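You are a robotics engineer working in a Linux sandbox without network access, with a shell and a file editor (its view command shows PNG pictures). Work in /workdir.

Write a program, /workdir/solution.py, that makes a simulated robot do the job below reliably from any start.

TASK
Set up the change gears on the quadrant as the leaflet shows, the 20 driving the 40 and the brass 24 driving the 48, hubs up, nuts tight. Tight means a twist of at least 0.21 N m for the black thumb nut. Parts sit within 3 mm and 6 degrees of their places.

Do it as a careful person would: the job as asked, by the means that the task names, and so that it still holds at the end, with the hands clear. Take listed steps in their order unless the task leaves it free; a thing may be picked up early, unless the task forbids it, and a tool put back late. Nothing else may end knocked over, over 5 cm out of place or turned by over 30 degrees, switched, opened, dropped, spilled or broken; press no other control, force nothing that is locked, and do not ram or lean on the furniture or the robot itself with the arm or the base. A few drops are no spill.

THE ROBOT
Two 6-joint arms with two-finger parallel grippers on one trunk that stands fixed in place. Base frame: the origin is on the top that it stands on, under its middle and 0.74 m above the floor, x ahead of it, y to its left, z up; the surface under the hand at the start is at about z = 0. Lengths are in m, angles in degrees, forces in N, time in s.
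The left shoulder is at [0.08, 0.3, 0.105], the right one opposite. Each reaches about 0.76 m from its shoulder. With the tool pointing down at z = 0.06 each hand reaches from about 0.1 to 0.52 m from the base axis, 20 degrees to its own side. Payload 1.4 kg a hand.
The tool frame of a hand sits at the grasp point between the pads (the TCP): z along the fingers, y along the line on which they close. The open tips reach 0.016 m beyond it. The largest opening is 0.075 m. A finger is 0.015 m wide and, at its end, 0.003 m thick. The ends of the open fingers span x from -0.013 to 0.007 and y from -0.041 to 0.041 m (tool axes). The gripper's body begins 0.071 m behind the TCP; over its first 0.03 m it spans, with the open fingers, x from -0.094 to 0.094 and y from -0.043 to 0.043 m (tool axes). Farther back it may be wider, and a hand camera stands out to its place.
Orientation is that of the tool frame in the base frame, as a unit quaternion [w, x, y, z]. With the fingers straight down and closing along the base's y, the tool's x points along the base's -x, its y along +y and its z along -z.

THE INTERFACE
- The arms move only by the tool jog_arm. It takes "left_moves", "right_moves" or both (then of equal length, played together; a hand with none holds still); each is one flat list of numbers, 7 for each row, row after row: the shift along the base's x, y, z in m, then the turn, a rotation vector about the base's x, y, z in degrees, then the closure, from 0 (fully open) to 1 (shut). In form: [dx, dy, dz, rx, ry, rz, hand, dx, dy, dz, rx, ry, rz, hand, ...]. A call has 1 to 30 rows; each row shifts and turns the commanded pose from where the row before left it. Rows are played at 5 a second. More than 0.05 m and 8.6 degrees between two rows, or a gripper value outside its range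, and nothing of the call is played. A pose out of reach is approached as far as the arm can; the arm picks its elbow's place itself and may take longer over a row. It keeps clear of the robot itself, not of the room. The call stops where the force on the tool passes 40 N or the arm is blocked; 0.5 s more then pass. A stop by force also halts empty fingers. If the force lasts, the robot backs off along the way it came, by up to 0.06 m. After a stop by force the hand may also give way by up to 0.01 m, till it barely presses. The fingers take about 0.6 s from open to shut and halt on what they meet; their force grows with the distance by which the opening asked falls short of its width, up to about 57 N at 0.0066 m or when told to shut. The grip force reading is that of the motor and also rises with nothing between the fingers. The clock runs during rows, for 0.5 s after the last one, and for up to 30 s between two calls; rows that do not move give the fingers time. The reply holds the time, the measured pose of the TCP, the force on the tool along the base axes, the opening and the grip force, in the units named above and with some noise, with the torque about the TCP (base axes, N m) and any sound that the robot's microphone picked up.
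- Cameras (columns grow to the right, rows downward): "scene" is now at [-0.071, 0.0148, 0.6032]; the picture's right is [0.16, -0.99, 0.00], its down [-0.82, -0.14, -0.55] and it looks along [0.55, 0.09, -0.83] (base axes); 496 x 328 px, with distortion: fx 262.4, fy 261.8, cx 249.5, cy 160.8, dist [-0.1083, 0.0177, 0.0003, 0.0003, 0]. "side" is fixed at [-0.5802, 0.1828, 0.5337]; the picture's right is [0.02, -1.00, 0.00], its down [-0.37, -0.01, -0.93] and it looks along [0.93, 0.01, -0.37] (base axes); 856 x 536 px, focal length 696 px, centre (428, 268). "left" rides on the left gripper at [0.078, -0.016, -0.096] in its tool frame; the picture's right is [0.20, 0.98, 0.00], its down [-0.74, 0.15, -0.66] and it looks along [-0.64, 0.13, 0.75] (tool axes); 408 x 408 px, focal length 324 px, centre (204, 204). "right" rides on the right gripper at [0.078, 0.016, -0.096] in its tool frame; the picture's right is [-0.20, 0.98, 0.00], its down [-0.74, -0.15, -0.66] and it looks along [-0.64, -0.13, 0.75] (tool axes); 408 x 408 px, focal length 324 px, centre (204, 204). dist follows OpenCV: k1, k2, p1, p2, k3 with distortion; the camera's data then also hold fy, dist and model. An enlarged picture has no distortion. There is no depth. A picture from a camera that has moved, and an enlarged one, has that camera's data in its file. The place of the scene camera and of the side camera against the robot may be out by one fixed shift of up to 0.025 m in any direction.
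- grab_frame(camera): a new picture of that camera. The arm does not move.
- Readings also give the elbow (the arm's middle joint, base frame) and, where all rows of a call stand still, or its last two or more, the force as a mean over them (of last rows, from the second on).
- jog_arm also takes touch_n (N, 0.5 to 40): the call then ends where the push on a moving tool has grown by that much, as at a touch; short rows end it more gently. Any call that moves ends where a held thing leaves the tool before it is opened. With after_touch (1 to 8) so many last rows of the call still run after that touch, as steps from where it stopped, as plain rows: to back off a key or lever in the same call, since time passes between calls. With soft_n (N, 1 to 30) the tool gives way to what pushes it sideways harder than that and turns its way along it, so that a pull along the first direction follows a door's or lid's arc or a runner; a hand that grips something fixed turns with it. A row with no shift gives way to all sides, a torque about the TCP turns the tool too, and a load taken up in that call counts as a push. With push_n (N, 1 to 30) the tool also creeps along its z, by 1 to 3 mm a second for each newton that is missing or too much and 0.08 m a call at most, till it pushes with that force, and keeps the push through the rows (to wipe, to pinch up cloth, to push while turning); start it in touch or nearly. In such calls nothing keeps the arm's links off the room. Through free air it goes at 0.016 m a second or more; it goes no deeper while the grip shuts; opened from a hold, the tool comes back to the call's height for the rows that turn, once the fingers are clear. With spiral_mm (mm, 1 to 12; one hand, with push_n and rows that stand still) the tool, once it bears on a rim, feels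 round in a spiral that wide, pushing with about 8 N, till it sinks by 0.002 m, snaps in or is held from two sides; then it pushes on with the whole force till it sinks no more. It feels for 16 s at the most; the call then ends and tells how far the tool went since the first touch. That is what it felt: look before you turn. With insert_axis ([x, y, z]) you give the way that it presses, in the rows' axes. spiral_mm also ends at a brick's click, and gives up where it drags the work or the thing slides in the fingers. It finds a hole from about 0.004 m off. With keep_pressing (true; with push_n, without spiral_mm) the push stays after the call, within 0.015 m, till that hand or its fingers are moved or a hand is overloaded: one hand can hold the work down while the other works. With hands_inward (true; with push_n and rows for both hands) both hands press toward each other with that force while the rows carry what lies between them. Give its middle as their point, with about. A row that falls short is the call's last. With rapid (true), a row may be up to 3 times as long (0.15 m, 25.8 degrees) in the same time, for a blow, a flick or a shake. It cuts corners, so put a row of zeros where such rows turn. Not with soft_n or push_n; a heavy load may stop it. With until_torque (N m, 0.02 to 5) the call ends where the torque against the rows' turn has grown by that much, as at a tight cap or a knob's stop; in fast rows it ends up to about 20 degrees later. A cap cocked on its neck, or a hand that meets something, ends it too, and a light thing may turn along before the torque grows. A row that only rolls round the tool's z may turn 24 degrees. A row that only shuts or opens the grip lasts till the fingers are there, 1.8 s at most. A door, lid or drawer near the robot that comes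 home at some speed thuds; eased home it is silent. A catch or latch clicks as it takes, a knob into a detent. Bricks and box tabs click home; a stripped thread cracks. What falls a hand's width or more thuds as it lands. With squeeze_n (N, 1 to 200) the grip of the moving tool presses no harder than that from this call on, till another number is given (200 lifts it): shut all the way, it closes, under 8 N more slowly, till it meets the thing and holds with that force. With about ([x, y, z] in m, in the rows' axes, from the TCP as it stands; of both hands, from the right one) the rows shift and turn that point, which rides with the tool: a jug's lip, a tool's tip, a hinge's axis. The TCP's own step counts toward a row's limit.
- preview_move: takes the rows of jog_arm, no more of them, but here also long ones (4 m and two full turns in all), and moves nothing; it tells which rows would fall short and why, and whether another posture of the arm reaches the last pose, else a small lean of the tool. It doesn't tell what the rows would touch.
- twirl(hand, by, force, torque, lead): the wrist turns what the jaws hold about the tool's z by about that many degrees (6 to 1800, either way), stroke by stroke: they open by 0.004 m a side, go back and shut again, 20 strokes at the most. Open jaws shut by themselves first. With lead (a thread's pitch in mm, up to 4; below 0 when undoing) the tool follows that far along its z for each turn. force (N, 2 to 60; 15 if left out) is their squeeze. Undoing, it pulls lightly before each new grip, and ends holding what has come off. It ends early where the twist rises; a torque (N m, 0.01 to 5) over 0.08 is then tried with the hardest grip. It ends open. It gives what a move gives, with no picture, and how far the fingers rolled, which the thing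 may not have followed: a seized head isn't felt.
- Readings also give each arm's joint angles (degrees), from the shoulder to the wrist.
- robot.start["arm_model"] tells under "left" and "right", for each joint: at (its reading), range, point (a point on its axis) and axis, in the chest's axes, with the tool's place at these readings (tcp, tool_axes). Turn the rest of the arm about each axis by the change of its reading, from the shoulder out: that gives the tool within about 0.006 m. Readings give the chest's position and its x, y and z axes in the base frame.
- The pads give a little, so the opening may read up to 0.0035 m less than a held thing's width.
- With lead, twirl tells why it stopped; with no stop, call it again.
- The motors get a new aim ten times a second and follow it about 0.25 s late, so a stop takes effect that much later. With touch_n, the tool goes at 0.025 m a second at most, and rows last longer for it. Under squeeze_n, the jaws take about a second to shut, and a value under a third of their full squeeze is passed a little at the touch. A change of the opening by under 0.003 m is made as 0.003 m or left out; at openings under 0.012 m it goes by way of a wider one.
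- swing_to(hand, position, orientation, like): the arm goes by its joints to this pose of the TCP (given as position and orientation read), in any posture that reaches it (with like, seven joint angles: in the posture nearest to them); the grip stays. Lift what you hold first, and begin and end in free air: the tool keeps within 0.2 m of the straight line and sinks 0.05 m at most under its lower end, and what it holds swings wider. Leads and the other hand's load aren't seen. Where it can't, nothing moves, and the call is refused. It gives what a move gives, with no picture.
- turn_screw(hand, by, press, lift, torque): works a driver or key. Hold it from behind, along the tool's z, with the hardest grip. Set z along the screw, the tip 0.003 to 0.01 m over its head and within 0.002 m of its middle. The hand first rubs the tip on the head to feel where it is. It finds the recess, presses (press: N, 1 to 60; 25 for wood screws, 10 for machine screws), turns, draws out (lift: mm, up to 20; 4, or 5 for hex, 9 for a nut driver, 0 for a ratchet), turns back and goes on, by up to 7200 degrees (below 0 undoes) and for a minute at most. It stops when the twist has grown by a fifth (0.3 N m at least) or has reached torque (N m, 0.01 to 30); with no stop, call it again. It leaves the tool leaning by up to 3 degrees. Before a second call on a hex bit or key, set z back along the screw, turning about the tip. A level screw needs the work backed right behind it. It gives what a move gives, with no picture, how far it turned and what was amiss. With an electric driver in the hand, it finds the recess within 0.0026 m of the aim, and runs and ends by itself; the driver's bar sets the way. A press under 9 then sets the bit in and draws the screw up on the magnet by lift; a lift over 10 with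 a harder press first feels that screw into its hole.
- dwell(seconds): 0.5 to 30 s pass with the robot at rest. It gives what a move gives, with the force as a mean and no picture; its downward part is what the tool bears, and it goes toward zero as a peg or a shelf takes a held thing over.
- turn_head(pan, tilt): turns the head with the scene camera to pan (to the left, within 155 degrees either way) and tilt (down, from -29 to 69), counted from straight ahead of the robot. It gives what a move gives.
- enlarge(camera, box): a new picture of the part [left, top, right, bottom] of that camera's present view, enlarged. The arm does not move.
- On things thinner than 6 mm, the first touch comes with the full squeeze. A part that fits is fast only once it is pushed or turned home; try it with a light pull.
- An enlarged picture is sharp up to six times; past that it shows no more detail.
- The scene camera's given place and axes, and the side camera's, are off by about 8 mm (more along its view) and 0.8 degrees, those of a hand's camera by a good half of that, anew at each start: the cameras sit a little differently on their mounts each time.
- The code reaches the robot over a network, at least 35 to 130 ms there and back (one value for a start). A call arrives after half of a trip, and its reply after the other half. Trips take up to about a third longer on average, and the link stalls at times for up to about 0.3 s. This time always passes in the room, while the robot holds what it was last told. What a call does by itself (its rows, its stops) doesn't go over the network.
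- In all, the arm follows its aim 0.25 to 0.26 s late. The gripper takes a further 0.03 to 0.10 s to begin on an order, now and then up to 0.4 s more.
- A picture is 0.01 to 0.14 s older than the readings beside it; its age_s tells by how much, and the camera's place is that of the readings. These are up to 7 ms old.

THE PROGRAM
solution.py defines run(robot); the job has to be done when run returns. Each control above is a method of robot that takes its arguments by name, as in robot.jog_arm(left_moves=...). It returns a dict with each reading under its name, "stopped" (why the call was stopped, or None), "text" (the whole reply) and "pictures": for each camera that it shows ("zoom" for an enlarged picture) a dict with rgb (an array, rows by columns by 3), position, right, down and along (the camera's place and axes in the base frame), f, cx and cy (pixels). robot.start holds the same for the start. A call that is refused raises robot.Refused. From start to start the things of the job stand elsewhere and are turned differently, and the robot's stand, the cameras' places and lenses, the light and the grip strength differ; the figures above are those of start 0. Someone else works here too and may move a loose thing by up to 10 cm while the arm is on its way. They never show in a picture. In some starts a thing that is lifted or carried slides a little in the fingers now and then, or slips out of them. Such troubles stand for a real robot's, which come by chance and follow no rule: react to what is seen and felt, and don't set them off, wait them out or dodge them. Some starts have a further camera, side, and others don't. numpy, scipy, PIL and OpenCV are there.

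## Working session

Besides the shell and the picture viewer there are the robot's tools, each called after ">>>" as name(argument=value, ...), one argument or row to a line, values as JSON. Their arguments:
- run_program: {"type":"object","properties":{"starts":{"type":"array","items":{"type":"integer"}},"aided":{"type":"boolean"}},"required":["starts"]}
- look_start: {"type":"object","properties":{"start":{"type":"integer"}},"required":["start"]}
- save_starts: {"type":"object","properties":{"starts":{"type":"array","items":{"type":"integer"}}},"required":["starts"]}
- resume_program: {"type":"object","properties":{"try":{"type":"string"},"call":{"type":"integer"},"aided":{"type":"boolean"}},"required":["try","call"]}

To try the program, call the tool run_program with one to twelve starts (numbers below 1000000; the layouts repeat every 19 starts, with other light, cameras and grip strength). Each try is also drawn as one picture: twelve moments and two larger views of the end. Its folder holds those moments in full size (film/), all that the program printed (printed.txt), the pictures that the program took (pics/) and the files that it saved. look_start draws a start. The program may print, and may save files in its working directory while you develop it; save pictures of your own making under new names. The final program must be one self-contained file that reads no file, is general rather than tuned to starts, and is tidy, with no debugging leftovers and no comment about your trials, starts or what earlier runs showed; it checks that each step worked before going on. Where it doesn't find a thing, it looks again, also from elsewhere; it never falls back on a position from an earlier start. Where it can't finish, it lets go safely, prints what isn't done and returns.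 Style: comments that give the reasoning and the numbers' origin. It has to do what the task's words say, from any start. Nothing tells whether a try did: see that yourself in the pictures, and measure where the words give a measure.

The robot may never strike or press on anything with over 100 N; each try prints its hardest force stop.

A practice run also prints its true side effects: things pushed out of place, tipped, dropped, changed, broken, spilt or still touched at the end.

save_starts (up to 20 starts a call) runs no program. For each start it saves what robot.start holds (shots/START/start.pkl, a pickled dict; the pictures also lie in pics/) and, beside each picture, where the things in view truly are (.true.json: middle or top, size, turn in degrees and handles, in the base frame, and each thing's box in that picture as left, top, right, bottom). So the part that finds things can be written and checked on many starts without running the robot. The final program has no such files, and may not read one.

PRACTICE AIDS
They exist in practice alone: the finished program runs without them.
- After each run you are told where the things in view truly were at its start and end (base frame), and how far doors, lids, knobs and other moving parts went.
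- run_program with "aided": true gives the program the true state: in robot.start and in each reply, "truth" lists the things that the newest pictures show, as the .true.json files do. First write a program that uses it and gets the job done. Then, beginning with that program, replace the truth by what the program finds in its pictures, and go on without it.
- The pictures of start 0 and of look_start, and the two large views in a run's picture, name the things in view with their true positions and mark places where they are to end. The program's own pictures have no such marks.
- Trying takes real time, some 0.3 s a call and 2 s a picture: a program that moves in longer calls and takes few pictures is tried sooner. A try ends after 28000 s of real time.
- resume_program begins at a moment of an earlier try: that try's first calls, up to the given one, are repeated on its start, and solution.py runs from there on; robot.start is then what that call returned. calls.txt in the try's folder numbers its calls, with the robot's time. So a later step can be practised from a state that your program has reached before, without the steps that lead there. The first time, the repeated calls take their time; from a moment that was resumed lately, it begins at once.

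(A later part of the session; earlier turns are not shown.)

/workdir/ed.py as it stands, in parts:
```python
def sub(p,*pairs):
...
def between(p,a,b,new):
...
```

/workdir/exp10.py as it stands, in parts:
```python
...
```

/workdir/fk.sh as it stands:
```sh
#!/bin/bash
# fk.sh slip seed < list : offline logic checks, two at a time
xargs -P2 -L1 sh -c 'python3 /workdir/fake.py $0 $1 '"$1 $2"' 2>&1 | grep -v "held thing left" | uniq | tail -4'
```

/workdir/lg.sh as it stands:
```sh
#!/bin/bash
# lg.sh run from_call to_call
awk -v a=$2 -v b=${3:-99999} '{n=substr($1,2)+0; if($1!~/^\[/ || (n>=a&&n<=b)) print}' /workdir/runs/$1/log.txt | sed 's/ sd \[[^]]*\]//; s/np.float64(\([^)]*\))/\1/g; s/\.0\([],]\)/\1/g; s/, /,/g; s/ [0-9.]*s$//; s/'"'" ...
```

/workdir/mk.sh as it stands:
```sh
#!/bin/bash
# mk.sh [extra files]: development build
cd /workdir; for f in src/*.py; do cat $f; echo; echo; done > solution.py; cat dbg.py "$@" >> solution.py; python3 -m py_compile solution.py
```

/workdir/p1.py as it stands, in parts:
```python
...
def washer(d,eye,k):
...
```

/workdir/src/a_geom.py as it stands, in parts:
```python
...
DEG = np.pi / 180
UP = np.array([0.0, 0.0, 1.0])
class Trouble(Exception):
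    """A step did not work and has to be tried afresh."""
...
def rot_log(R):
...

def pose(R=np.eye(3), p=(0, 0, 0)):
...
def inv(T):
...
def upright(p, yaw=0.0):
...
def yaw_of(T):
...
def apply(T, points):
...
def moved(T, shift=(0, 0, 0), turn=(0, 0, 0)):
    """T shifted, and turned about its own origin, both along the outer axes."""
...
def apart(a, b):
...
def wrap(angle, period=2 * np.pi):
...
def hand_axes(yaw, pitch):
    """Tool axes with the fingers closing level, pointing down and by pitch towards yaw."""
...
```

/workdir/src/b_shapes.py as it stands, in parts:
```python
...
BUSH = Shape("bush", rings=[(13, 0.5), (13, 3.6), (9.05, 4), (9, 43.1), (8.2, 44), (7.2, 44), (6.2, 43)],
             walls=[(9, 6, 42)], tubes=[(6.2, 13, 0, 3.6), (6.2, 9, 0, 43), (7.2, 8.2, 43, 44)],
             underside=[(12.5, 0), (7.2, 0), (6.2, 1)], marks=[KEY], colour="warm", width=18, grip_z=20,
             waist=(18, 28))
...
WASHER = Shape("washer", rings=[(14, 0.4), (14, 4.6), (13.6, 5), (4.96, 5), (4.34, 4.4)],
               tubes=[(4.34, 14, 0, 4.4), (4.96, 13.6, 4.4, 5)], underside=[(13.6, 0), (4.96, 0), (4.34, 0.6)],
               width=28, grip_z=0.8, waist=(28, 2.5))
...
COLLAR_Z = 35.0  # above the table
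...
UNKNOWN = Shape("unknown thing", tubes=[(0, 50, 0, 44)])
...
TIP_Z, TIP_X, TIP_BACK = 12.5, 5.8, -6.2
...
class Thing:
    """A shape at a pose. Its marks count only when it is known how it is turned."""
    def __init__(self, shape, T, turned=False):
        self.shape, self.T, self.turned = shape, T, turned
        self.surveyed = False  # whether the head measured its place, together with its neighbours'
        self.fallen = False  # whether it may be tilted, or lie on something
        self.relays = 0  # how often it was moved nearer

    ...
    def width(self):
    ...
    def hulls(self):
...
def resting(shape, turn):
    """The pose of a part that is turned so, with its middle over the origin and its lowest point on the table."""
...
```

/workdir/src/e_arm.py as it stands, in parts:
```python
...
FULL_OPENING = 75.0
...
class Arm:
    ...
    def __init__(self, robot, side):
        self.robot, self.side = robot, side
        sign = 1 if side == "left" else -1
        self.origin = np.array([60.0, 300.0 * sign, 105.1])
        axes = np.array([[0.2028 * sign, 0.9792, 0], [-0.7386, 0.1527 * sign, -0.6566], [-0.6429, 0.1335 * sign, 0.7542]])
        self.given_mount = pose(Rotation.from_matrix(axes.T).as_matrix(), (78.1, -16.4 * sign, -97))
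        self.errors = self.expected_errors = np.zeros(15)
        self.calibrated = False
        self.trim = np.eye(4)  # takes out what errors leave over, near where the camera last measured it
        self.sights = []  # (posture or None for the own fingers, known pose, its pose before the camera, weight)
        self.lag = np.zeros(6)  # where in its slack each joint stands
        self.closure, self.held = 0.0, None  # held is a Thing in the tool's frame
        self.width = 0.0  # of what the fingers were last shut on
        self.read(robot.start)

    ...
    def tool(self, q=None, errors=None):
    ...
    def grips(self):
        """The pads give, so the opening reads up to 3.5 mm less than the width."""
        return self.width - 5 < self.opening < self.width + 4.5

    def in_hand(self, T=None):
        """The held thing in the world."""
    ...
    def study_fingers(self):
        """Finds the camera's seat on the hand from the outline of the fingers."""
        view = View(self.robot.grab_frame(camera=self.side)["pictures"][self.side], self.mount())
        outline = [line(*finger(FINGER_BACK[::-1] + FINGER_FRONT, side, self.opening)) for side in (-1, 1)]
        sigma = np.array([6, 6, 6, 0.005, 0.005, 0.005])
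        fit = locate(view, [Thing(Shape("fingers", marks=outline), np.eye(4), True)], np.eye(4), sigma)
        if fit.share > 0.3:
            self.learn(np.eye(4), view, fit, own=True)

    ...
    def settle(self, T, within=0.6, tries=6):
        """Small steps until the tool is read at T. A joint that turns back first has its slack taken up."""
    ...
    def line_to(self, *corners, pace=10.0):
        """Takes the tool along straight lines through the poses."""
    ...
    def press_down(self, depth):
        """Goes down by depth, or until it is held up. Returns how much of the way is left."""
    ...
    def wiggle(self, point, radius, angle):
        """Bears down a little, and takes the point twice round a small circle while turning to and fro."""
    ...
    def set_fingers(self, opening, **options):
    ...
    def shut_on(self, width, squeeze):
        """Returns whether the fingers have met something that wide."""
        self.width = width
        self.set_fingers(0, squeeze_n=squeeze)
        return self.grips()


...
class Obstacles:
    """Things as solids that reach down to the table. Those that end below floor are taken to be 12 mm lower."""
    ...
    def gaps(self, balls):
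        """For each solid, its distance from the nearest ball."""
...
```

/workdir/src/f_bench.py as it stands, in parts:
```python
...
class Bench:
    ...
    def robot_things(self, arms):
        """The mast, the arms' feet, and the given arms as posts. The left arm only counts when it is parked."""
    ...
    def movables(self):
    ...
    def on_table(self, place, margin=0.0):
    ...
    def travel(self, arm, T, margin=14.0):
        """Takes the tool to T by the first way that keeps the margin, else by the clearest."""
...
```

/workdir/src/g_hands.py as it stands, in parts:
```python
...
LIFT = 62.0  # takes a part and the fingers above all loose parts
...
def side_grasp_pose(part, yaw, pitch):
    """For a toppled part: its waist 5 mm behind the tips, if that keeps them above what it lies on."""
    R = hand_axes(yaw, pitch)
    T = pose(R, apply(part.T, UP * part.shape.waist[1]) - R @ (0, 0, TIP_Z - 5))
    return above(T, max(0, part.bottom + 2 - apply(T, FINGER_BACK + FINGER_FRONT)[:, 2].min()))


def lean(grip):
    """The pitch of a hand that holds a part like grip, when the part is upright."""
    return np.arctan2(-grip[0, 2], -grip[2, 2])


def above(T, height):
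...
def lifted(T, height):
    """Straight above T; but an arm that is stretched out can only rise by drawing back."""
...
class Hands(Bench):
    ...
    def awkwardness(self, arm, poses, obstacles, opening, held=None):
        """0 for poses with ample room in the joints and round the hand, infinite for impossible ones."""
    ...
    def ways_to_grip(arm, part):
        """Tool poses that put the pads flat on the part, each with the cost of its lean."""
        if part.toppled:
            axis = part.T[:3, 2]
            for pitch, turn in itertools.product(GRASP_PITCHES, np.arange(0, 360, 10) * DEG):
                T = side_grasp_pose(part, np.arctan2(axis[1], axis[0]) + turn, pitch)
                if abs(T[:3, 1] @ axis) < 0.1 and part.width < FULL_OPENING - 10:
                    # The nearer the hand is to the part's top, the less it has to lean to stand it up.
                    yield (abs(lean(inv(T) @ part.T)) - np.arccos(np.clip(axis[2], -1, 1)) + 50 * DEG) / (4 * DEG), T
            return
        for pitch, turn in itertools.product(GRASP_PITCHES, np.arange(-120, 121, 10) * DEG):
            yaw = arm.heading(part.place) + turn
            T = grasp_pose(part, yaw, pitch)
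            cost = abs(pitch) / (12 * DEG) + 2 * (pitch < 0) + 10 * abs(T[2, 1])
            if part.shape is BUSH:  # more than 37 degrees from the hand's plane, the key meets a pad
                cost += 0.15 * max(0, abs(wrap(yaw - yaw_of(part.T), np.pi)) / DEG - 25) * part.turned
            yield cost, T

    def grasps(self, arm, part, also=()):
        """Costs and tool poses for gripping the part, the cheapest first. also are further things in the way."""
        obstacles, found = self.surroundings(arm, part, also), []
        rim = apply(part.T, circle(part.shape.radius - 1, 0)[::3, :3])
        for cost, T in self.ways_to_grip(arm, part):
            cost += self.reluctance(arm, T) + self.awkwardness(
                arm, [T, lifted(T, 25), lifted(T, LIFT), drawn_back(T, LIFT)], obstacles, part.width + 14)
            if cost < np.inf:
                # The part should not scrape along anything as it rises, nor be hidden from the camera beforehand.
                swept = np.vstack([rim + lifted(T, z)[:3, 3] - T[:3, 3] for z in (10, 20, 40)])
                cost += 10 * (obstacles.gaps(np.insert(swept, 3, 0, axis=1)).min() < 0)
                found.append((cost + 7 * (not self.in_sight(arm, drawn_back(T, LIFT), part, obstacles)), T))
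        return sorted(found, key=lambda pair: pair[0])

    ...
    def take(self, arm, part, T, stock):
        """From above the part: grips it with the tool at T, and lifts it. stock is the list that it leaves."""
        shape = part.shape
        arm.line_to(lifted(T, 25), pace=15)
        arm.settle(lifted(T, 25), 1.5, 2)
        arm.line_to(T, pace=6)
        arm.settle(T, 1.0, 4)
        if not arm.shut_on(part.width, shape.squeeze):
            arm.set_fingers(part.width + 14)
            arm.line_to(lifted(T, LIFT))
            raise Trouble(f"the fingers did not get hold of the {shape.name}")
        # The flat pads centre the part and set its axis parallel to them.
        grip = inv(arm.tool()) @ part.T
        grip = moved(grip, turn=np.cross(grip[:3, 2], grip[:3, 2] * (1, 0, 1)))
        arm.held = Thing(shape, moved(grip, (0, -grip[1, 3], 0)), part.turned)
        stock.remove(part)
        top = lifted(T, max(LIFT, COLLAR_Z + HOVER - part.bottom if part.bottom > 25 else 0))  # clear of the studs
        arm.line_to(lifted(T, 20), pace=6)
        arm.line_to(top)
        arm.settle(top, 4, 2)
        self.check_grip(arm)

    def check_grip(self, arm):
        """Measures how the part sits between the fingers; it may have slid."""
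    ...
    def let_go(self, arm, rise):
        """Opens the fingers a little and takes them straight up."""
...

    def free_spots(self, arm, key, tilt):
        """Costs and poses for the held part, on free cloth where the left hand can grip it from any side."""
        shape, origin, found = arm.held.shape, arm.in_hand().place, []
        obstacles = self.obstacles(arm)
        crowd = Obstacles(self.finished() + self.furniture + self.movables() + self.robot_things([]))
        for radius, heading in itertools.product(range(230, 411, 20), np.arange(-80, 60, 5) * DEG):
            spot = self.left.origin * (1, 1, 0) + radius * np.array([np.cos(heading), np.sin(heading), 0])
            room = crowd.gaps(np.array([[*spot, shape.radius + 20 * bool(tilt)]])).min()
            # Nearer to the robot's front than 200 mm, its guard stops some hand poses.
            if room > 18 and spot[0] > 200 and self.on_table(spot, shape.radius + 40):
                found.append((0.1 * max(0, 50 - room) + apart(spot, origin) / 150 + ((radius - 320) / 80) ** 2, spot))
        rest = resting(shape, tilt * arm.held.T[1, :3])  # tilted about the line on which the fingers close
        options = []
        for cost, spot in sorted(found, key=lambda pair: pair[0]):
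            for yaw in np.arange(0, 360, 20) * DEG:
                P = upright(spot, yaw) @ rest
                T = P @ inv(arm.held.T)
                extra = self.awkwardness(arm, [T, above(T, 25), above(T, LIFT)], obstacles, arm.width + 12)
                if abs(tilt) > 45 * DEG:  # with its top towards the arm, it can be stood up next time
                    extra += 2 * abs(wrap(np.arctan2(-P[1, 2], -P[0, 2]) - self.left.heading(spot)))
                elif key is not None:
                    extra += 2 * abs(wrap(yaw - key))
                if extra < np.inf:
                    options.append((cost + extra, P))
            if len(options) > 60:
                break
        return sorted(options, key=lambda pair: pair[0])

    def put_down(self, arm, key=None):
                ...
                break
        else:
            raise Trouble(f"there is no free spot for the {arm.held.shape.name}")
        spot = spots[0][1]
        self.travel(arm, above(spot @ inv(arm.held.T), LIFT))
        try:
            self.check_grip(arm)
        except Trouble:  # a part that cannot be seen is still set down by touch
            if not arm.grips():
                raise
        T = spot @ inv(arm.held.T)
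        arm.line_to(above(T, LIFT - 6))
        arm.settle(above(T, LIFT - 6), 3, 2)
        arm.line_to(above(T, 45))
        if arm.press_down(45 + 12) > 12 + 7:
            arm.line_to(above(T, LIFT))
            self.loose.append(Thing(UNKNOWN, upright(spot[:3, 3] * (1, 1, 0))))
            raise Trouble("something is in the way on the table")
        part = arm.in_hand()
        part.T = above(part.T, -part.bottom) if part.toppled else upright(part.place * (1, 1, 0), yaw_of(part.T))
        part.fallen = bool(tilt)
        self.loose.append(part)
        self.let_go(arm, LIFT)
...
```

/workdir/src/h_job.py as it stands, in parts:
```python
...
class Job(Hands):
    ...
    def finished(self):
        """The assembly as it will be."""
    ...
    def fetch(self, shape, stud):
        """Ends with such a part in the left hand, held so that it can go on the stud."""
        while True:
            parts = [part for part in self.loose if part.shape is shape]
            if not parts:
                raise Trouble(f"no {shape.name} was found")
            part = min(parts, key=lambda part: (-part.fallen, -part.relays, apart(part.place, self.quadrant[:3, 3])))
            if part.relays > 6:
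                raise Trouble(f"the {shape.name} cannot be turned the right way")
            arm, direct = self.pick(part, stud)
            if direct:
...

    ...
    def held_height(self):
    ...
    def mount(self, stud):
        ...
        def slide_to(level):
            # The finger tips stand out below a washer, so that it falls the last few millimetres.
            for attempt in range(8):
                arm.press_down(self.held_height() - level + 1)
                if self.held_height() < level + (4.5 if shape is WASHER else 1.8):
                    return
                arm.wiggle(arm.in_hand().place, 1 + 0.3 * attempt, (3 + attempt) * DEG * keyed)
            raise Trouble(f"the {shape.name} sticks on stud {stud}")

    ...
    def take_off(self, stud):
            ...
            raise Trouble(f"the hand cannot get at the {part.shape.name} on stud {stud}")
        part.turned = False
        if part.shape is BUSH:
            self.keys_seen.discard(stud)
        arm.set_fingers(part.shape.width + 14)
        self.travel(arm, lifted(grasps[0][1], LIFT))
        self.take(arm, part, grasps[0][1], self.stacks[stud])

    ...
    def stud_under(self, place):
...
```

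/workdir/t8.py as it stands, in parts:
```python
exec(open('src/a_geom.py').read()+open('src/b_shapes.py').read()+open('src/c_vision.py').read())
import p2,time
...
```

```bash
cd /workdir && ./lg.sh 024_start183 908 950; echo; ./lg.sh 024_start183 1034 1090
```

```text
[908]   v163 washer share 0.66 [0.1,0.4,1,-0,0.7,0] rng 0.1
[908] inspect -> (B,1,[178.2,-179.5,178.2,105.1])
[908] ===== washer C t 1702.8
[908] plan -> (washer,[128,32.9,20],0,False,left,direct,True,q,[-73,9,116,50,0,2],pitch,8,lean,8)
[913]   v164 washer share 0.70 [-0.2,1.7,1,-0.1,0.1,-0] rng -0.7
[913] examine -> (trim,[-0.1,2.7,-3.5])
[913] plan -> (washer,[128,32.9,20],0,False,left,direct,True,q,[-73,9,115,52,1,3],pitch,8,lean,8)
[914] guarded -> False
[921]   v165 washer share 0.75 [-0,-0,-0.2,0.5,-0.2,-0.2] rng -0.3
[921] take -> (opening,26.9,held,[-1.2,-0,13.4],tilt,7.4)
[921] mount (washer,C)
[924]   v166 washer share 0.80 [0,0,-0.1,0,0,-0] rng -0.1
[925]   v167 plate share 0.35 [0.3,0.4,1.9,0.3,0.1,0.3] rng -0.0
[925] take_aim -> ([-0.3,-0.2,-1.9,-0.3,-0.1,-0.3],q,[-27,22,79,76,0,4])
[933] INJECT washer [362,146,74] quadrant [-64,-33,39]
[933] press_down TROUBLE injected slip
[933] mount TROUBLE injected slip
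[933] PRINT Trouble: injected slip
[933] free_hand (left,[359.4,147,87.3],washer,35.1)
[937]   v168 washer share 0.78 [-1.7,0.3,-3.2,-0,-0.2,0] rng -2.4
[937] SLID washer [-1.7,0.3,-3.2,-0,-0.2,0]
[947] press_down -> (depth 57.0 left 32.7,[260,62.5,20.1],[-0.5,-0.3,-2.2])
[948] put_down TROUBLE something is in the way on the table
[948] free_hand TROUBLE something is in the way on the table
[948] PRINT Trouble: something is in the way on the table
[948] free_hand (left,[257.5,66.5,61.5],washer,30.4)

[1035] STOPPED jog_arm stopped in row 20 (left hand): the held thing left the tool; the commanded pose is now the measured one
[1035] put_down TROUBLE the left arm stopped in row 20 (left hand): the held thing left the tool; the commanded pose is now the measured one
[1035] free_hand TROUBLE the left arm stopped in row 20 (left hand): the held thing left the tool; the commanded pose is now the measured one
[1035] PRINT Trouble: the left arm stopped in row 20 (left hand): the held thing left the tool; the commanded pose is now the measured one
[1035] free_hand (left,[451.1,250,181.7],washer,0.0)
[1036] NOGRIP 28 0.0 at [451.1,250,181.6]
[1037] free_hand -> left
[1058] take_stock -> [(nut,154,-87.0),(32-,725,326.0),(nut,303,258.0),(nut,301,-55.0)]
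[1058] survey -> ((12,57),[[308,262,2],[364,401,2]])
[1063] take_stock -> [(nut,154,-87.0),(32-,725,326.0),(nut,303,258.0),(nut,301,-55.0)]
[1065]   v180 washer share 0.11 [0.9,2.2,0.3,-8.8,-4.9,0] rng 0.1
[1065]   v181 washer share 0.18 [-2.4,-4.9,-3.4,-2,-2.3,-1.1] rng 1.2
[1065]   v182 washer share 0.20 [-2.7,-4.3,-2,-2.5,-2.4,0.3] rng 0.3
[1065]   v183 washer share 0.17 [2.3,-0.7,-5.1,-11.9,0.4,-9.3] rng 1.6
[1065]   v184 washer share 0.12 [0.1,-0.6,-0.2,-7.4,-5.3,-6.5] rng 0.1
[1065]   v185 washer share 0.51 [-7,-2.7,-2,-3.4,-3.3,0.7] rng -0.4
[1065] measure_fallen -> (False,washer,[453,249,22],tilt,0,bottom,20,False,true,[([455,228,81],0),([403,198,81],0),([367,391,3],180)])
[1068] take_stock -> [(nut,154,-87.0),(32-,725,326.0),(nut,303,258.0),(nut,301,-55.0),(was*,362,400.0)]
[1068] ===== washer C t 2012.3
[1068] plan -> (washer,[361.7,400,0],0,False,left,direct,False,q,[16,20,106,49,0,-2],pitch,8,lean,8)
[1072]   v187 washer share 0.68 [-1.6,0.6,0.4,-0,0.3,-0] rng -0.3
[1072]   v188 washer share 0.68 [-0.8,-0.5,0.4,-0,0.3,-0] rng -0.3
[1072]   v189 washer share 0.68 [-0.8,-0.5,0.4,-0,0.3,-0] rng -0.3
[1072]   v190 washer share 0.35 [0.9,-0.5,-0.8,-15.1,-6.1,0.2] rng 0.3
[1072]   v191 washer share 0.26 [-0.1,-0.3,-1.6,-8,7.1,-1.2] rng 0.4
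[1072]   v192 washer share 0.68 [1.4,1.6,-3,17.5,12.5,-0.1] rng 1.1
[1072]   v193 washer share 0.16 [0.7,0.2,-2.6,-10.6,5.4,0.9] rng 0.8
[1072] measure_fallen -> (True,washer,[359,400,2],tilt,0,bottom,0,np.False_,true,[([455,228,81],0),([403,198,81],0),([367,391,3],180)])
[1072] examine -> (trim,[0,0,-2.9])
[1072] plan -> (washer,[358.5,399.7,0],0,False,left,direct,True,q,[16,19,107,50,0,-2],pitch,8,lean,8)
[1073] guarded -> False
[1083]   v194 washer share 0.72 [-0.3,-0.2,0.8,-0,0.8,0] rng 1.2
[1083] take -> (opening,26.9,held,[-1.4,-0.2,14.7],tilt,8.6)
[1083] mount (washer,C)
[1087]   v195 washer share 0.75 [-0.4,0.1,0.5,-0.2,-0.3,0.1] rng 1.2
[1088]   v196 plate share 0.27 [0.3,2.2,-0.3,1.5,0.7,-0.5] rng 0.0
[1088] take_aim TROUBLE stud C was not seen from the hand
[1088] mount TROUBLE stud C was not seen from the hand
[1088] PRINT Trouble: stud C was not seen from the hand
[1088] free_hand (left,[359.2,147.3,121.5],washer,26.9)
```

```bash
cd /workdir && grep -nE "INJECT|PRINT" runs/024_start189/log.txt | cut -c1-110 | sed -n '1,22p' | grep -v "injected"; n=$(grep "INJECT nut" runs/024_start189/log.txt | tr -d '[' | cut -d']' -f1); ./lg.sh 024_start189 $n $((n+45))
```

```text
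28:[67] INJECT bush [453.0, 234.0, 67.0] quadrant [137.0, -10.0, 32.0]
79:[162] INJECT bush [408.0, 287.0, 65.0] quadrant [123.0, 58.0, 30.0]
146:[258] INJECT bush [289.0, 115.0, 105.0] quadrant [-64.0, -34.0, 70.0]
183:[317] INJECT 20-tooth gear [383.0, 204.0, 85.0] quadrant [61.0, -2.0, 50.0]
216:[369] PRINT Trouble: the left arm stopped in row 5 (left hand): the held thing left the tool; the commande
248:[415] PRINT Trouble: the left arm stopped in row 16 (left hand): the held thing left the tool; the command
354:[608] INJECT spacer [383.0, 206.0, 109.0] quadrant [62.0, 0.0, 74.0]
382:[656] INJECT 24-tooth gear [277.0, 320.0, 90.0] quadrant [26.0, 151.0, 55.0]
435:[752] PRINT Trouble: the 24-tooth gear sticks on stud B
557:[985] INJECT nut [394.0, 197.0, 141.0] quadrant [67.0, -14.0, 106.0]
582:[1037] PRINT Trouble: the fingers missed the nut on stud A
600:[1066] PRINT Trouble: the fingers missed the nut on stud A
612:[1084] PRINT Trouble: the fingers missed the nut on stud A
630:[1113] PRINT Trouble: the fingers missed the nut on stud A
648:[1142] PRINT Trouble: the fingers missed the nut on stud A
[985] INJECT nut [394,197,141] quadrant [67,-14,106]
[985] take_aim TROUBLE injected slip
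[985] start_nut TROUBLE injected slip
[985] PRINT Trouble: injected slip
[985] free_hand (left,[390,193.8,159.3],nut,35.3)
[986] TEXT heard: thud,thud
[986] NOGRIP 28 0.0 at [388.3,195.4,157.9]
[987] free_hand -> left
[1008] take_stock -> [(nut,244,-313.0),(32-,653,287.0),(nut,116,206.0)]
[1008] survey -> ((12,57),[[244,-313,9],[-66,-23,9]])
[1008] ===== nut A t 1935.3
[1013]   v199 plate share 0.48 [-0.5,0.1,1.4,0.3,0.7,-0.7] rng -0.0
[1014]   v200 nut share 0.06 [0,0.3,-11.4,-0,0,0] rng 1.1
[1016]   v201 plate share 0.49 [-0.1,-0,0.4,0.1,-0.2,0.5] rng -0.0
[1017]   v202 nut share 0.08 [-0.1,0.3,-11.3,-0.1,-0.1,0] rng 1.6
[1019]   v203 plate share 0.49 [-0.5,0.4,0.1,-0.1,0.2,0.4] rng -0.0
[1020]   v204 nut share 0.10 [0.1,-0.2,-11.2,-0,-0.1,0] rng 0.1
[1023]   v205 plate share 0.46 [1.9,0.3,-0.9,-0.1,-0.2,-0.9] rng 0.1
[1024]   v206 nut share 0.19 [0,0.3,-11.2,0.2,-0.2,-0] rng -0.7
[1026]   v207 plate share 0.41 [-0.6,-1.8,-0.3,-0.5,-0.5,0.4] rng 0.1
[1027]   v208 nut share 0.14 [0.4,0.2,-10.7,-0.1,-0.1,-0] rng -0.0
[1030]   v209 plate share 0.50 [-2,1.7,0.8,0.2,0.5,0.3] rng 0.0
```

```bash
cd /workdir && ./lg.sh 024_start189 1030 1037 | grep -v plate | cut -c1-90; ./lg.sh 024_start189 742 775 | cut -c1-120; ./lg.sh 024_start189 1038 1062 | grep -v plate | cut -c1-90 | head -12
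```

```text
[1031]   v210 nut share 0.35 [0.3,-0.6,-17.1,0.4,0.1,-0] rng -3.5
[1031] inspect -> (A,-17.1,[-180,-179.9,-180,74.9,66.4])
[1037] NOGRIP 28 7.2 at [381.3,200.9,102.2]
[1037] PRINT Trouble: the fingers missed the nut on stud A
[1037] free_hand (left,[381.3,200.9,102.2],None,7.2)
[742] wiggle -> ([332.6,174.7,77.3],[-1.5,1.6,10.6])
[746] press_down -> (depth 19.3 left 19.0,[332.9,174.5,77],[-1.4,1.8,12.3])
[747] wiggle -> ([332.7,174.9,77.2],[0.1,2,14.2])
[751] press_down -> (depth 19.2 left 18.8,[333,174.2,76.9],[-2.5,2.6,15.4])
[752] wiggle -> ([329.6,175.1,59.2],[-1.9,0,3.2])
[752] mount TROUBLE the 24-tooth gear sticks on stud B
[752] PRINT Trouble: the 24-tooth gear sticks on stud B
[752] free_hand (left,[327.6,174.9,84.5],24-tooth gear,30.200000000000003)
[756]   v156 24-tooth share 0.62 [0.6,-0.1,0.2,0.6,3.1,0.6] rng -0.2
[756] SLID 24-tooth gear [0.6,-0.1,0.2,0.6,3.1,0.6]
[771] press_down -> (depth 57.0 left 12.1,[370,327.9,2.6],[0.6,0.3,0.7])
[773] put_down -> ([370,327.9,0],140,tilt,0,False)
[773] free_hand -> left
[773] ===== 24-tooth gear B t 1510.4
[1039] free_hand -> left
[1039] ===== nut A t 2010.3
[1043]   v212 nut share 0.09 [-0,0.3,-11.5,0.1,-0,-0] rng 0.8
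[1046]   v214 nut share 0.09 [-0.2,0.2,-11.3,0,-0.2,-0] rng 0.2
[1049]   v216 nut share 0.09 [0,-0.1,-11.1,0.3,0.1,-0] rng 0.1
[1053]   v218 nut share 0.21 [0,0.3,-11,0,-0.4,-0] rng -1.2
[1056]   v220 nut share 0.20 [0.2,0.3,-10.6,-0,-0,0] rng -2.2
[1060]   v222 nut share 0.34 [0.4,-0.5,-17.1,0.5,0.2,-0] rng -3.1
[1060] inspect -> (A,-17.1,[-180,-179.9,-180,74.9,66.4])
```

```bash
cd /workdir && n=$(grep "INJECT" runs/024_start184/log.txt | tail -1 | tr -d '[' | cut -d']' -f1); ./lg.sh 024_start184 $((n-12)) $((n+150)) | grep -v "  v" | cut -c1-170 | head -24; ls runs/024_start184/*stock* | sed -n 1,12p | tr '\n' ' '
```

```text
[348] take -> (opening,31.3,held,[1.1,0,18.6],tilt,8.2)
[348] mount (spacer,C)
[354] TEXT heard: thud
[355] INJECT spacer [336,171,139] quadrant [-66,-10,104]
[355] take_aim TROUBLE injected slip
[355] mount TROUBLE injected slip
[355] PRINT Trouble: injected slip
[355] free_hand (left,[334.6,173.2,157.6],spacer,39.4)
[356] NOGRIP 32 0.0 at [335.4,172.7,158.4]
[357] free_hand -> left
[378] take_stock -> [(was,127,39.0),(was,190,111.0),(was,158,76.0),(48-,401,42.0),(40-,678,454.0),(nut,361,-158.0),(32-,711,329.0),(spa,260,-117.0),(n
[378] survey -> ((12,57),[])
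[383] take_stock -> [(was,127,39.0),(was,190,111.0),(was,158,76.0),(48-,401,42.0),(40-,678,454.0),(nut,361,-158.0),(32-,711,329.0),(spa,260,-117.0),(n
[384] measure_fallen -> (False,spacer,[336,170,30],tilt,0,bottom,20,False,true,[([98,317,10],180)])
[387] take_stock -> [(was,127,39.0),(was,190,111.0),(was,158,76.0),(48-,401,42.0),(40-,678,454.0),(nut,361,-158.0),(32-,711,329.0),(spa,260,-117.0),(n
[388] measure_fallen -> (False,spacer,[336,170,30],tilt,0,bottom,20,False,true,[([98,317,10],180)])
[392] take_stock -> [(was,127,39.0),(was,190,111.0),(was,158,76.0),(48-,401,42.0),(40-,678,454.0),(nut,361,-158.0),(32-,711,329.0),(spa,260,-117.0),(n
[393] measure_fallen -> (False,spacer,[336,170,30],tilt,0,bottom,20,False,true,[([98,317,10],180)])
[396] take_stock -> [(was,127,39.0),(was,190,111.0),(was,158,76.0),(48-,401,42.0),(40-,678,454.0),(nut,361,-158.0),(32-,711,329.0),(spa,260,-117.0),(n
[397] measure_fallen -> (False,spacer,[438,185,25],tilt,0,bottom,15,False,true,[([98,317,10],180)])
[400] take_stock -> [(was,127,39.0),(was,190,111.0),(was,158,76.0),(48-,401,42.0),(40-,678,454.0),(nut,361,-158.0),(32-,711,329.0),(spa,260,-117.0),(n
[401] measure_fallen -> (False,spacer,[438,185,25],tilt,0,bottom,15,False,true,[([98,317,10],180)])
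[405] take_stock -> [(was,127,39.0),(was,190,111.0),(was,158,76.0),(48-,401,42.0),(40-,678,454.0),(nut,361,-158.0),(32-,711,329.0),(spa,260,-117.0),(n
[406] measure_fallen -> (False,spacer,[438,185,25],tilt,0,bottom,15,False,true,[([98,317,10],180)])
runs/024_start184/v004_stock.jpg runs/024_start184/v047_stock.jpg runs/024_start184/v057_stock.jpg runs/024_start184/v072_stock.jpg runs/024_start184/v073_stock.jpg runs/024_start184/v074_stock.jpg runs/024_start184/v075_stock.jpg runs/024_start184/v076_stock.jpg runs/024_start184/v077_stock.jpg runs/024_start184/v078_stock.jpg runs/024_start184/v079_stock.jpg runs/024_start184/v080_stock.jpg 
```

```bash
cd /workdir && cat > /tmp/e3.py <<'E'
from ed import *
sub('src/e_arm.py',
('''        self.width = 0.0  # of what the fingers were last shut on
''','''        self.width = 0.0  # the opening with which the fingers took hold of it
'''),
('''        """The pads give, so the opening reads up to 3.5 mm less than the width."""
        return self.width - 5 < self.opening < self.width + 4.5
''','''        """Whether the fingers still hold what they took. A gear's hub is only 3 mm wider than a washer."""
        return abs(self.opening - self.width) < 2
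'''),
('''        """Returns whether the fingers have met something that wide."""
        self.width = width
        self.set_fingers(0, squeeze_n=squeeze)
        return self.grips()
''','''        """Returns whether the fingers met something that wide. The pads give, so it may read 3.5 mm less."""
        self.set_fingers(0, squeeze_n=squeeze)
        self.width = self.opening
        return width - 5 < self.opening < width + 4.5
'''))
p='src/g_hands.py'
sub(p,
('''def lean(grip):''','''def askew(part, T):
    """Whether the pads would not lie flat on the part. Such a grasp is only good for getting it out of a corner."""
    return bool(abs(T[:3, 1] @ part.T[:3, 2]) > 0.1)


def opening_for(part, T):
    """Leaves 7 mm on either side of the part."""
    return 14 + (np.ptp(np.vstack(part.hulls()) @ T[:3, 1]) if askew(part, T) else part.width)


def lean(grip):'''),
('''    T = pose(R, apply(part.T, UP * part.shape.waist[1]) - R @ (0, 0, TIP_Z - 5))
''','''    waist = part.middle if askew(part, pose(R)) else apply(part.T, UP * part.shape.waist[1])
    T = pose(R, waist - R @ (0, 0, TIP_Z - 5))
'''),
('''        """Tool poses that put the pads flat on the part, each with the cost of its lean."""''','''        """Tool poses with the fingers round the part, each with the cost of its lean."""'''),
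('''                if abs(T[:3, 1] @ axis) < 0.1 and part.width < FULL_OPENING - 10:
                    # The nearer the hand is to the part's top, the less it has to lean to stand it up.
                    yield (abs(lean(inv(T) @ part.T)) - np.arccos(np.clip(axis[2], -1, 1)) + 50 * DEG) / (4 * DEG), T
''','''                # The nearer the hand is to the part's top, the less it has to lean to stand it up.
                cost = (abs(lean(inv(T) @ part.T)) - np.arccos(np.clip(axis[2], -1, 1)) + 50 * DEG) / (4 * DEG)
                if askew(part, T):  # it holds best with the pads nearly along its axis, or on its ends
                    cost = 16 + abs(pitch) / (12 * DEG) + 8 * abs(np.sin(2 * turn))
                if opening_for(part, T) < FULL_OPENING:
                    yield min(cost, 14) if not askew(part, T) and abs(axis[2]) < 0.5 else cost, T
'''),
("obstacles, part.width + 14)","obstacles, opening_for(part, T))"),
('''        shape = part.shape
        arm.line_to(lifted(T, 25), pace=15)''','''        shape, rough = part.shape, askew(part, T)
        arm.set_fingers(opening_for(part, T))
        arm.line_to(lifted(T, 25), pace=15)'''),
('''        if not arm.shut_on(part.width, shape.squeeze):
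            arm.set_fingers(part.width + 14)
''','''        if not (arm.shut_on(part.width, shape.squeeze) or rough and arm.opening > 8):
            arm.set_fingers(opening_for(part, T))
'''),
('''        # The flat pads centre the part and set its axis parallel to them.
        grip = inv(arm.tool()) @ part.T
        grip = moved(grip, turn=np.cross(grip[:3, 2], grip[:3, 2] * (1, 0, 1)))
        arm.held = Thing(shape, moved(grip, (0, -grip[1, 3], 0)), part.turned)
''','''        grip = inv(arm.tool()) @ part.T
        if not rough:  # the flat pads centre the part and set its axis parallel to them
            grip = moved(grip, (0, -grip[1, 3], 0), np.cross(grip[:3, 2], grip[:3, 2] * (1, 0, 1)))
        arm.held = Thing(shape, grip, part.turned)
        arm.held.fallen = rough
'''),
('''        arm.settle(top, 4, 2)
        self.check_grip(arm)
''','''        arm.settle(top, 4, 2)
        if not rough:
            self.check_grip(arm)
'''))
between(p,'    def free_spots',None,'''    def free_spots(self, arm, key, pitch):
        """Costs and poses for the held part, on free cloth where the left hand can grip it from any side."""
        shape, origin, found = arm.held.shape, arm.in_hand().place, []
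        rest = Thing(shape, resting(shape, rot_log(hand_axes(0, pitch) @ arm.held.T[:3, :3])))
        obstacles = self.obstacles(arm)
        crowd = Obstacles(self.finished() + self.furniture + self.movables() + self.robot_things([]))
        for radius, heading in itertools.product(range(230, 411, 20), np.arange(-80, 60, 5) * DEG):
            spot = self.left.origin * (1, 1, 0) + radius * np.array([np.cos(heading), np.sin(heading), 0])
            room = crowd.gaps(np.array([[*spot, shape.radius + 20 * rest.toppled]])).min()
            # Nearer to the robot's front than 200 mm, its guard stops some hand poses.
            if room > 18 and spot[0] > 200 and self.on_table(spot, shape.radius + 40):
                found.append((0.1 * max(0, 50 - room) + apart(spot, origin) / 150 + ((radius - 320) / 80) ** 2, spot))
        options = []
        for cost, spot in sorted(found, key=lambda pair: pair[0]):
            for turn in np.arange(-120, 121, 20) * DEG:
                P = upright(spot, arm.heading(spot) + turn) @ rest.T
                T = P @ inv(arm.held.T)
                extra = self.awkwardness(arm, [T, above(T, 25), above(T, LIFT)], obstacles, arm.width + 12)
                if rest.toppled:  # with its top towards the arm, it can be stood up next time
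                    extra += 2 * abs(wrap(np.arctan2(-P[1, 2], -P[0, 2]) - self.left.heading(spot)))
                elif key is not None:
                    extra += 2 * abs(wrap(yaw_of(P) - key))
                if extra < np.inf:
                    options.append((cost + extra, P))
            if len(options) > 60:
                break
        return sorted(options, key=lambda pair: pair[0])

    def put_down(self, arm, key=None):
        """Puts the held part on a free spot, as upright as the hand can. Returns it."""
        held, upright_pitch = arm.held, lean(arm.held.T)
        # From up to 24 degrees, every part rights itself. Else it is laid on its side, or just put somewhere.
        tilts = np.copysign(np.radians([0, 12, 24, 90, 100, 110]), upright_pitch)
        for pitch in [*(upright_pitch - tilts)] * (not held.fallen) + [16 * DEG]:
            spots = -48 * DEG < pitch < 56 * DEG and self.free_spots(arm, key, pitch)
            if spots:
                break
        else:
            raise Trouble(f"there is no free spot for the {held.shape.name}")
        spot = spots[0][1]
        self.travel(arm, above(spot @ inv(held.T), LIFT))
        try:
            if not held.fallen:
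                self.check_grip(arm)
        except Trouble:  # a part that cannot be seen is still set down by touch
            held.fallen = True
            if not arm.grips():
                raise
        T = spot @ inv(held.T)
        arm.line_to(above(T, LIFT - 6))
        arm.settle(above(T, LIFT - 6), 3, 2)
        arm.line_to(above(T, 45))
        if arm.press_down(45 + 12) > 12 + 7 and not held.fallen:
            arm.line_to(above(T, LIFT))
            self.loose.append(Thing(UNKNOWN, upright(spot[:3, 3] * (1, 1, 0))))
            held.fallen = True
            raise Trouble("something is in the way on the table")
        part = arm.in_hand()
        part.T = above(part.T, -part.bottom) if part.toppled else upright(part.place * (1, 1, 0), yaw_of(part.T))
        part.fallen = held.fallen or pitch != upright_pitch
        self.loose.append(part)
        self.let_go(arm, LIFT)
        return part
''')
sub('src/b_shapes.py',("        self.fallen = False  # whether it may be tilted, or lie on something","        self.fallen = False  # whether it may be tilted or lie on something; of a held part, whether its pose is lost"))
p='src/h_job.py'
sub(p,
("arm.set_fingers(part.width + 14)\n                self.approach","arm.set_fingers(opening_for(part, T))\n                self.approach"),
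("key=lambda part: (-part.fallen, ","key=lambda part: (not part.fallen, "),
('''        part.turned = False
        if part.shape is BUSH:
            self.keys_seen.discard(stud)
        arm.set_fingers(part.shape.width + 14)
''','''        part.turned = False
        if part.shape is BUSH:
            self.keys_seen.discard(stud)
'''),
('''                if fit.share > 0.3:
                    excess''','''                if fit.share > 0.3 and fit.T[2, 3] > COLLAR_Z + seat - 4:  # it cannot be below its seat
                    excess'''),
('''            for attempt in range(8):
                arm.press_down(self.held_height() - level + 1)
                if self.held_height() < level + (4.5 if shape is WASHER else 1.8):
                    return
                arm.wiggle(arm.in_hand().place, 1 + 0.3 * attempt, (3 + attempt) * DEG * keyed)
''','''            for attempt in range(10):
                if attempt:
                    arm.wiggle(arm.in_hand().place, min(0.7 + 0.3 * attempt, 3), (1.5 + 1.5 * attempt) * DEG * keyed)
                arm.press_down(self.held_height() - level + 1)
                if self.held_height() < level + (4.5 if shape is WASHER else 1.8):
                    return
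'''),
('''            if not arm.grips():
                self.drops.append(arm.in_hand())
                arm.held = None
''','''            if not arm.grips():
                # It may have turned between the fingers; but over a stud, they may have shut on what is under it.
                arm.width, arm.held.fallen = arm.opening, True
                if arm.opening < 4 or self.stud_under(arm.tool()[:3, 3]):
                    self.drops.append(arm.in_hand())
                    arm.held = None
'''))
E
python3 /tmp/e3.py; python3 - <<'E'
from ed import *
sub('src/g_hands.py',('''                if askew(part, T):  # it holds best with the pads nearly along its axis, or on its ends
                    cost = 16 + abs(pitch) / (12 * DEG) + 8 * abs(np.sin(2 * turn))
                if opening_for(part, T) < FULL_OPENING:
                    yield min(cost, 14) if not askew(part, T) and abs(axis[2]) < 0.5 else cost, T
''','''                if askew(part, T):  # it holds best with the pads nearly along its axis, or on its ends
                    cost = 18 + abs(pitch) / (12 * DEG) + 8 * abs(np.sin(2 * turn))
                if opening_for(part, T) < FULL_OPENING:
                    yield cost, T
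'''))
E
./mk.sh; time python3 t31.py
```

```text
bush 95 none 2 / 36 [11, 23] median dist 42
bush 0 none 1 / 36 [8] median dist 33
spacer 90 none 0 / 36 [] median dist 38
spacer 0 none 2 / 36 [4, 43] median dist 39
washer 0 none 3 / 36 [4, 8, 11] median dist 34
nut 0 none 4 / 36 [4, 8, 11, 20] median dist 33
nut 90 none 1 / 36 [4] median dist 38
real	1m31.033s
user	2m56.218s
sys	0m0.410s
```

```bash
cd /workdir && sed -n '2p;15p;17p;19,23p' my/firsts.txt | ./fk.sh 0.008 1
```

```text
020_start136 done 15 t 2167 calls 900 relays 6 right 1 drags 0 limits 0 drops 1 troubles 1
022_start154 done 15 t 2557 calls 1030 relays 8 right 2 drags 1 limits 0 drops 3 troubles 3
022_start165 done 15 t 2068 calls 849 relays 4 right 1 drags 0 limits 0 drops 1 troubles 1
022_start158 done 15 t 2410 calls 997 relays 8 right 0 drags 0 limits 0 drops 3 troubles 3
022_start166 done 15 t 2104 calls 868 relays 4 right 0 drags 0 limits 0 drops 2 troubles 2
022_start167 done 15 t 2196 calls 921 relays 6 right 0 drags 0 limits 0 drops 2 troubles 2
022_start168 done 15 t 2549 calls 1054 relays 10 right 1 drags 0 limits 0 drops 4 troubles 4
022_start169 done 15 t 2535 calls 1044 relays 10 right 2 drags 0 limits 17 drops 4 troubles 4
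```

```bash
cd /tmp/fake/022_start169_44_0.008_1; grep -B3 -m2 FAKE log.txt | cut -c1-190; grep FAKE log.txt | awk '{print $1}' | uniq -c | tr '\n' ' '; cd /workdir; ./mk.sh exp10.py
```

```text
[640] stroke -> (np.float64(61.9), [0.0, -0.0, 57.5], 0.04, 0)
[644] start_nut -> 57.5
[646] inspect -> ('A', 8.5, [np.float64(158.7), np.float64(158.7), np.float64(158.7), np.float64(75.0), np.float64(0.0)])
[648] FAKE joint limit [-10.0, 34.0, 57.0, 89.0, -14.0, -71.0]
[648] FAKE joint limit [-10.0, 35.0, 57.0, 90.0, -14.0, -73.0]
      5 [648]       6 [649]       3 [871]       3 [872] 
```

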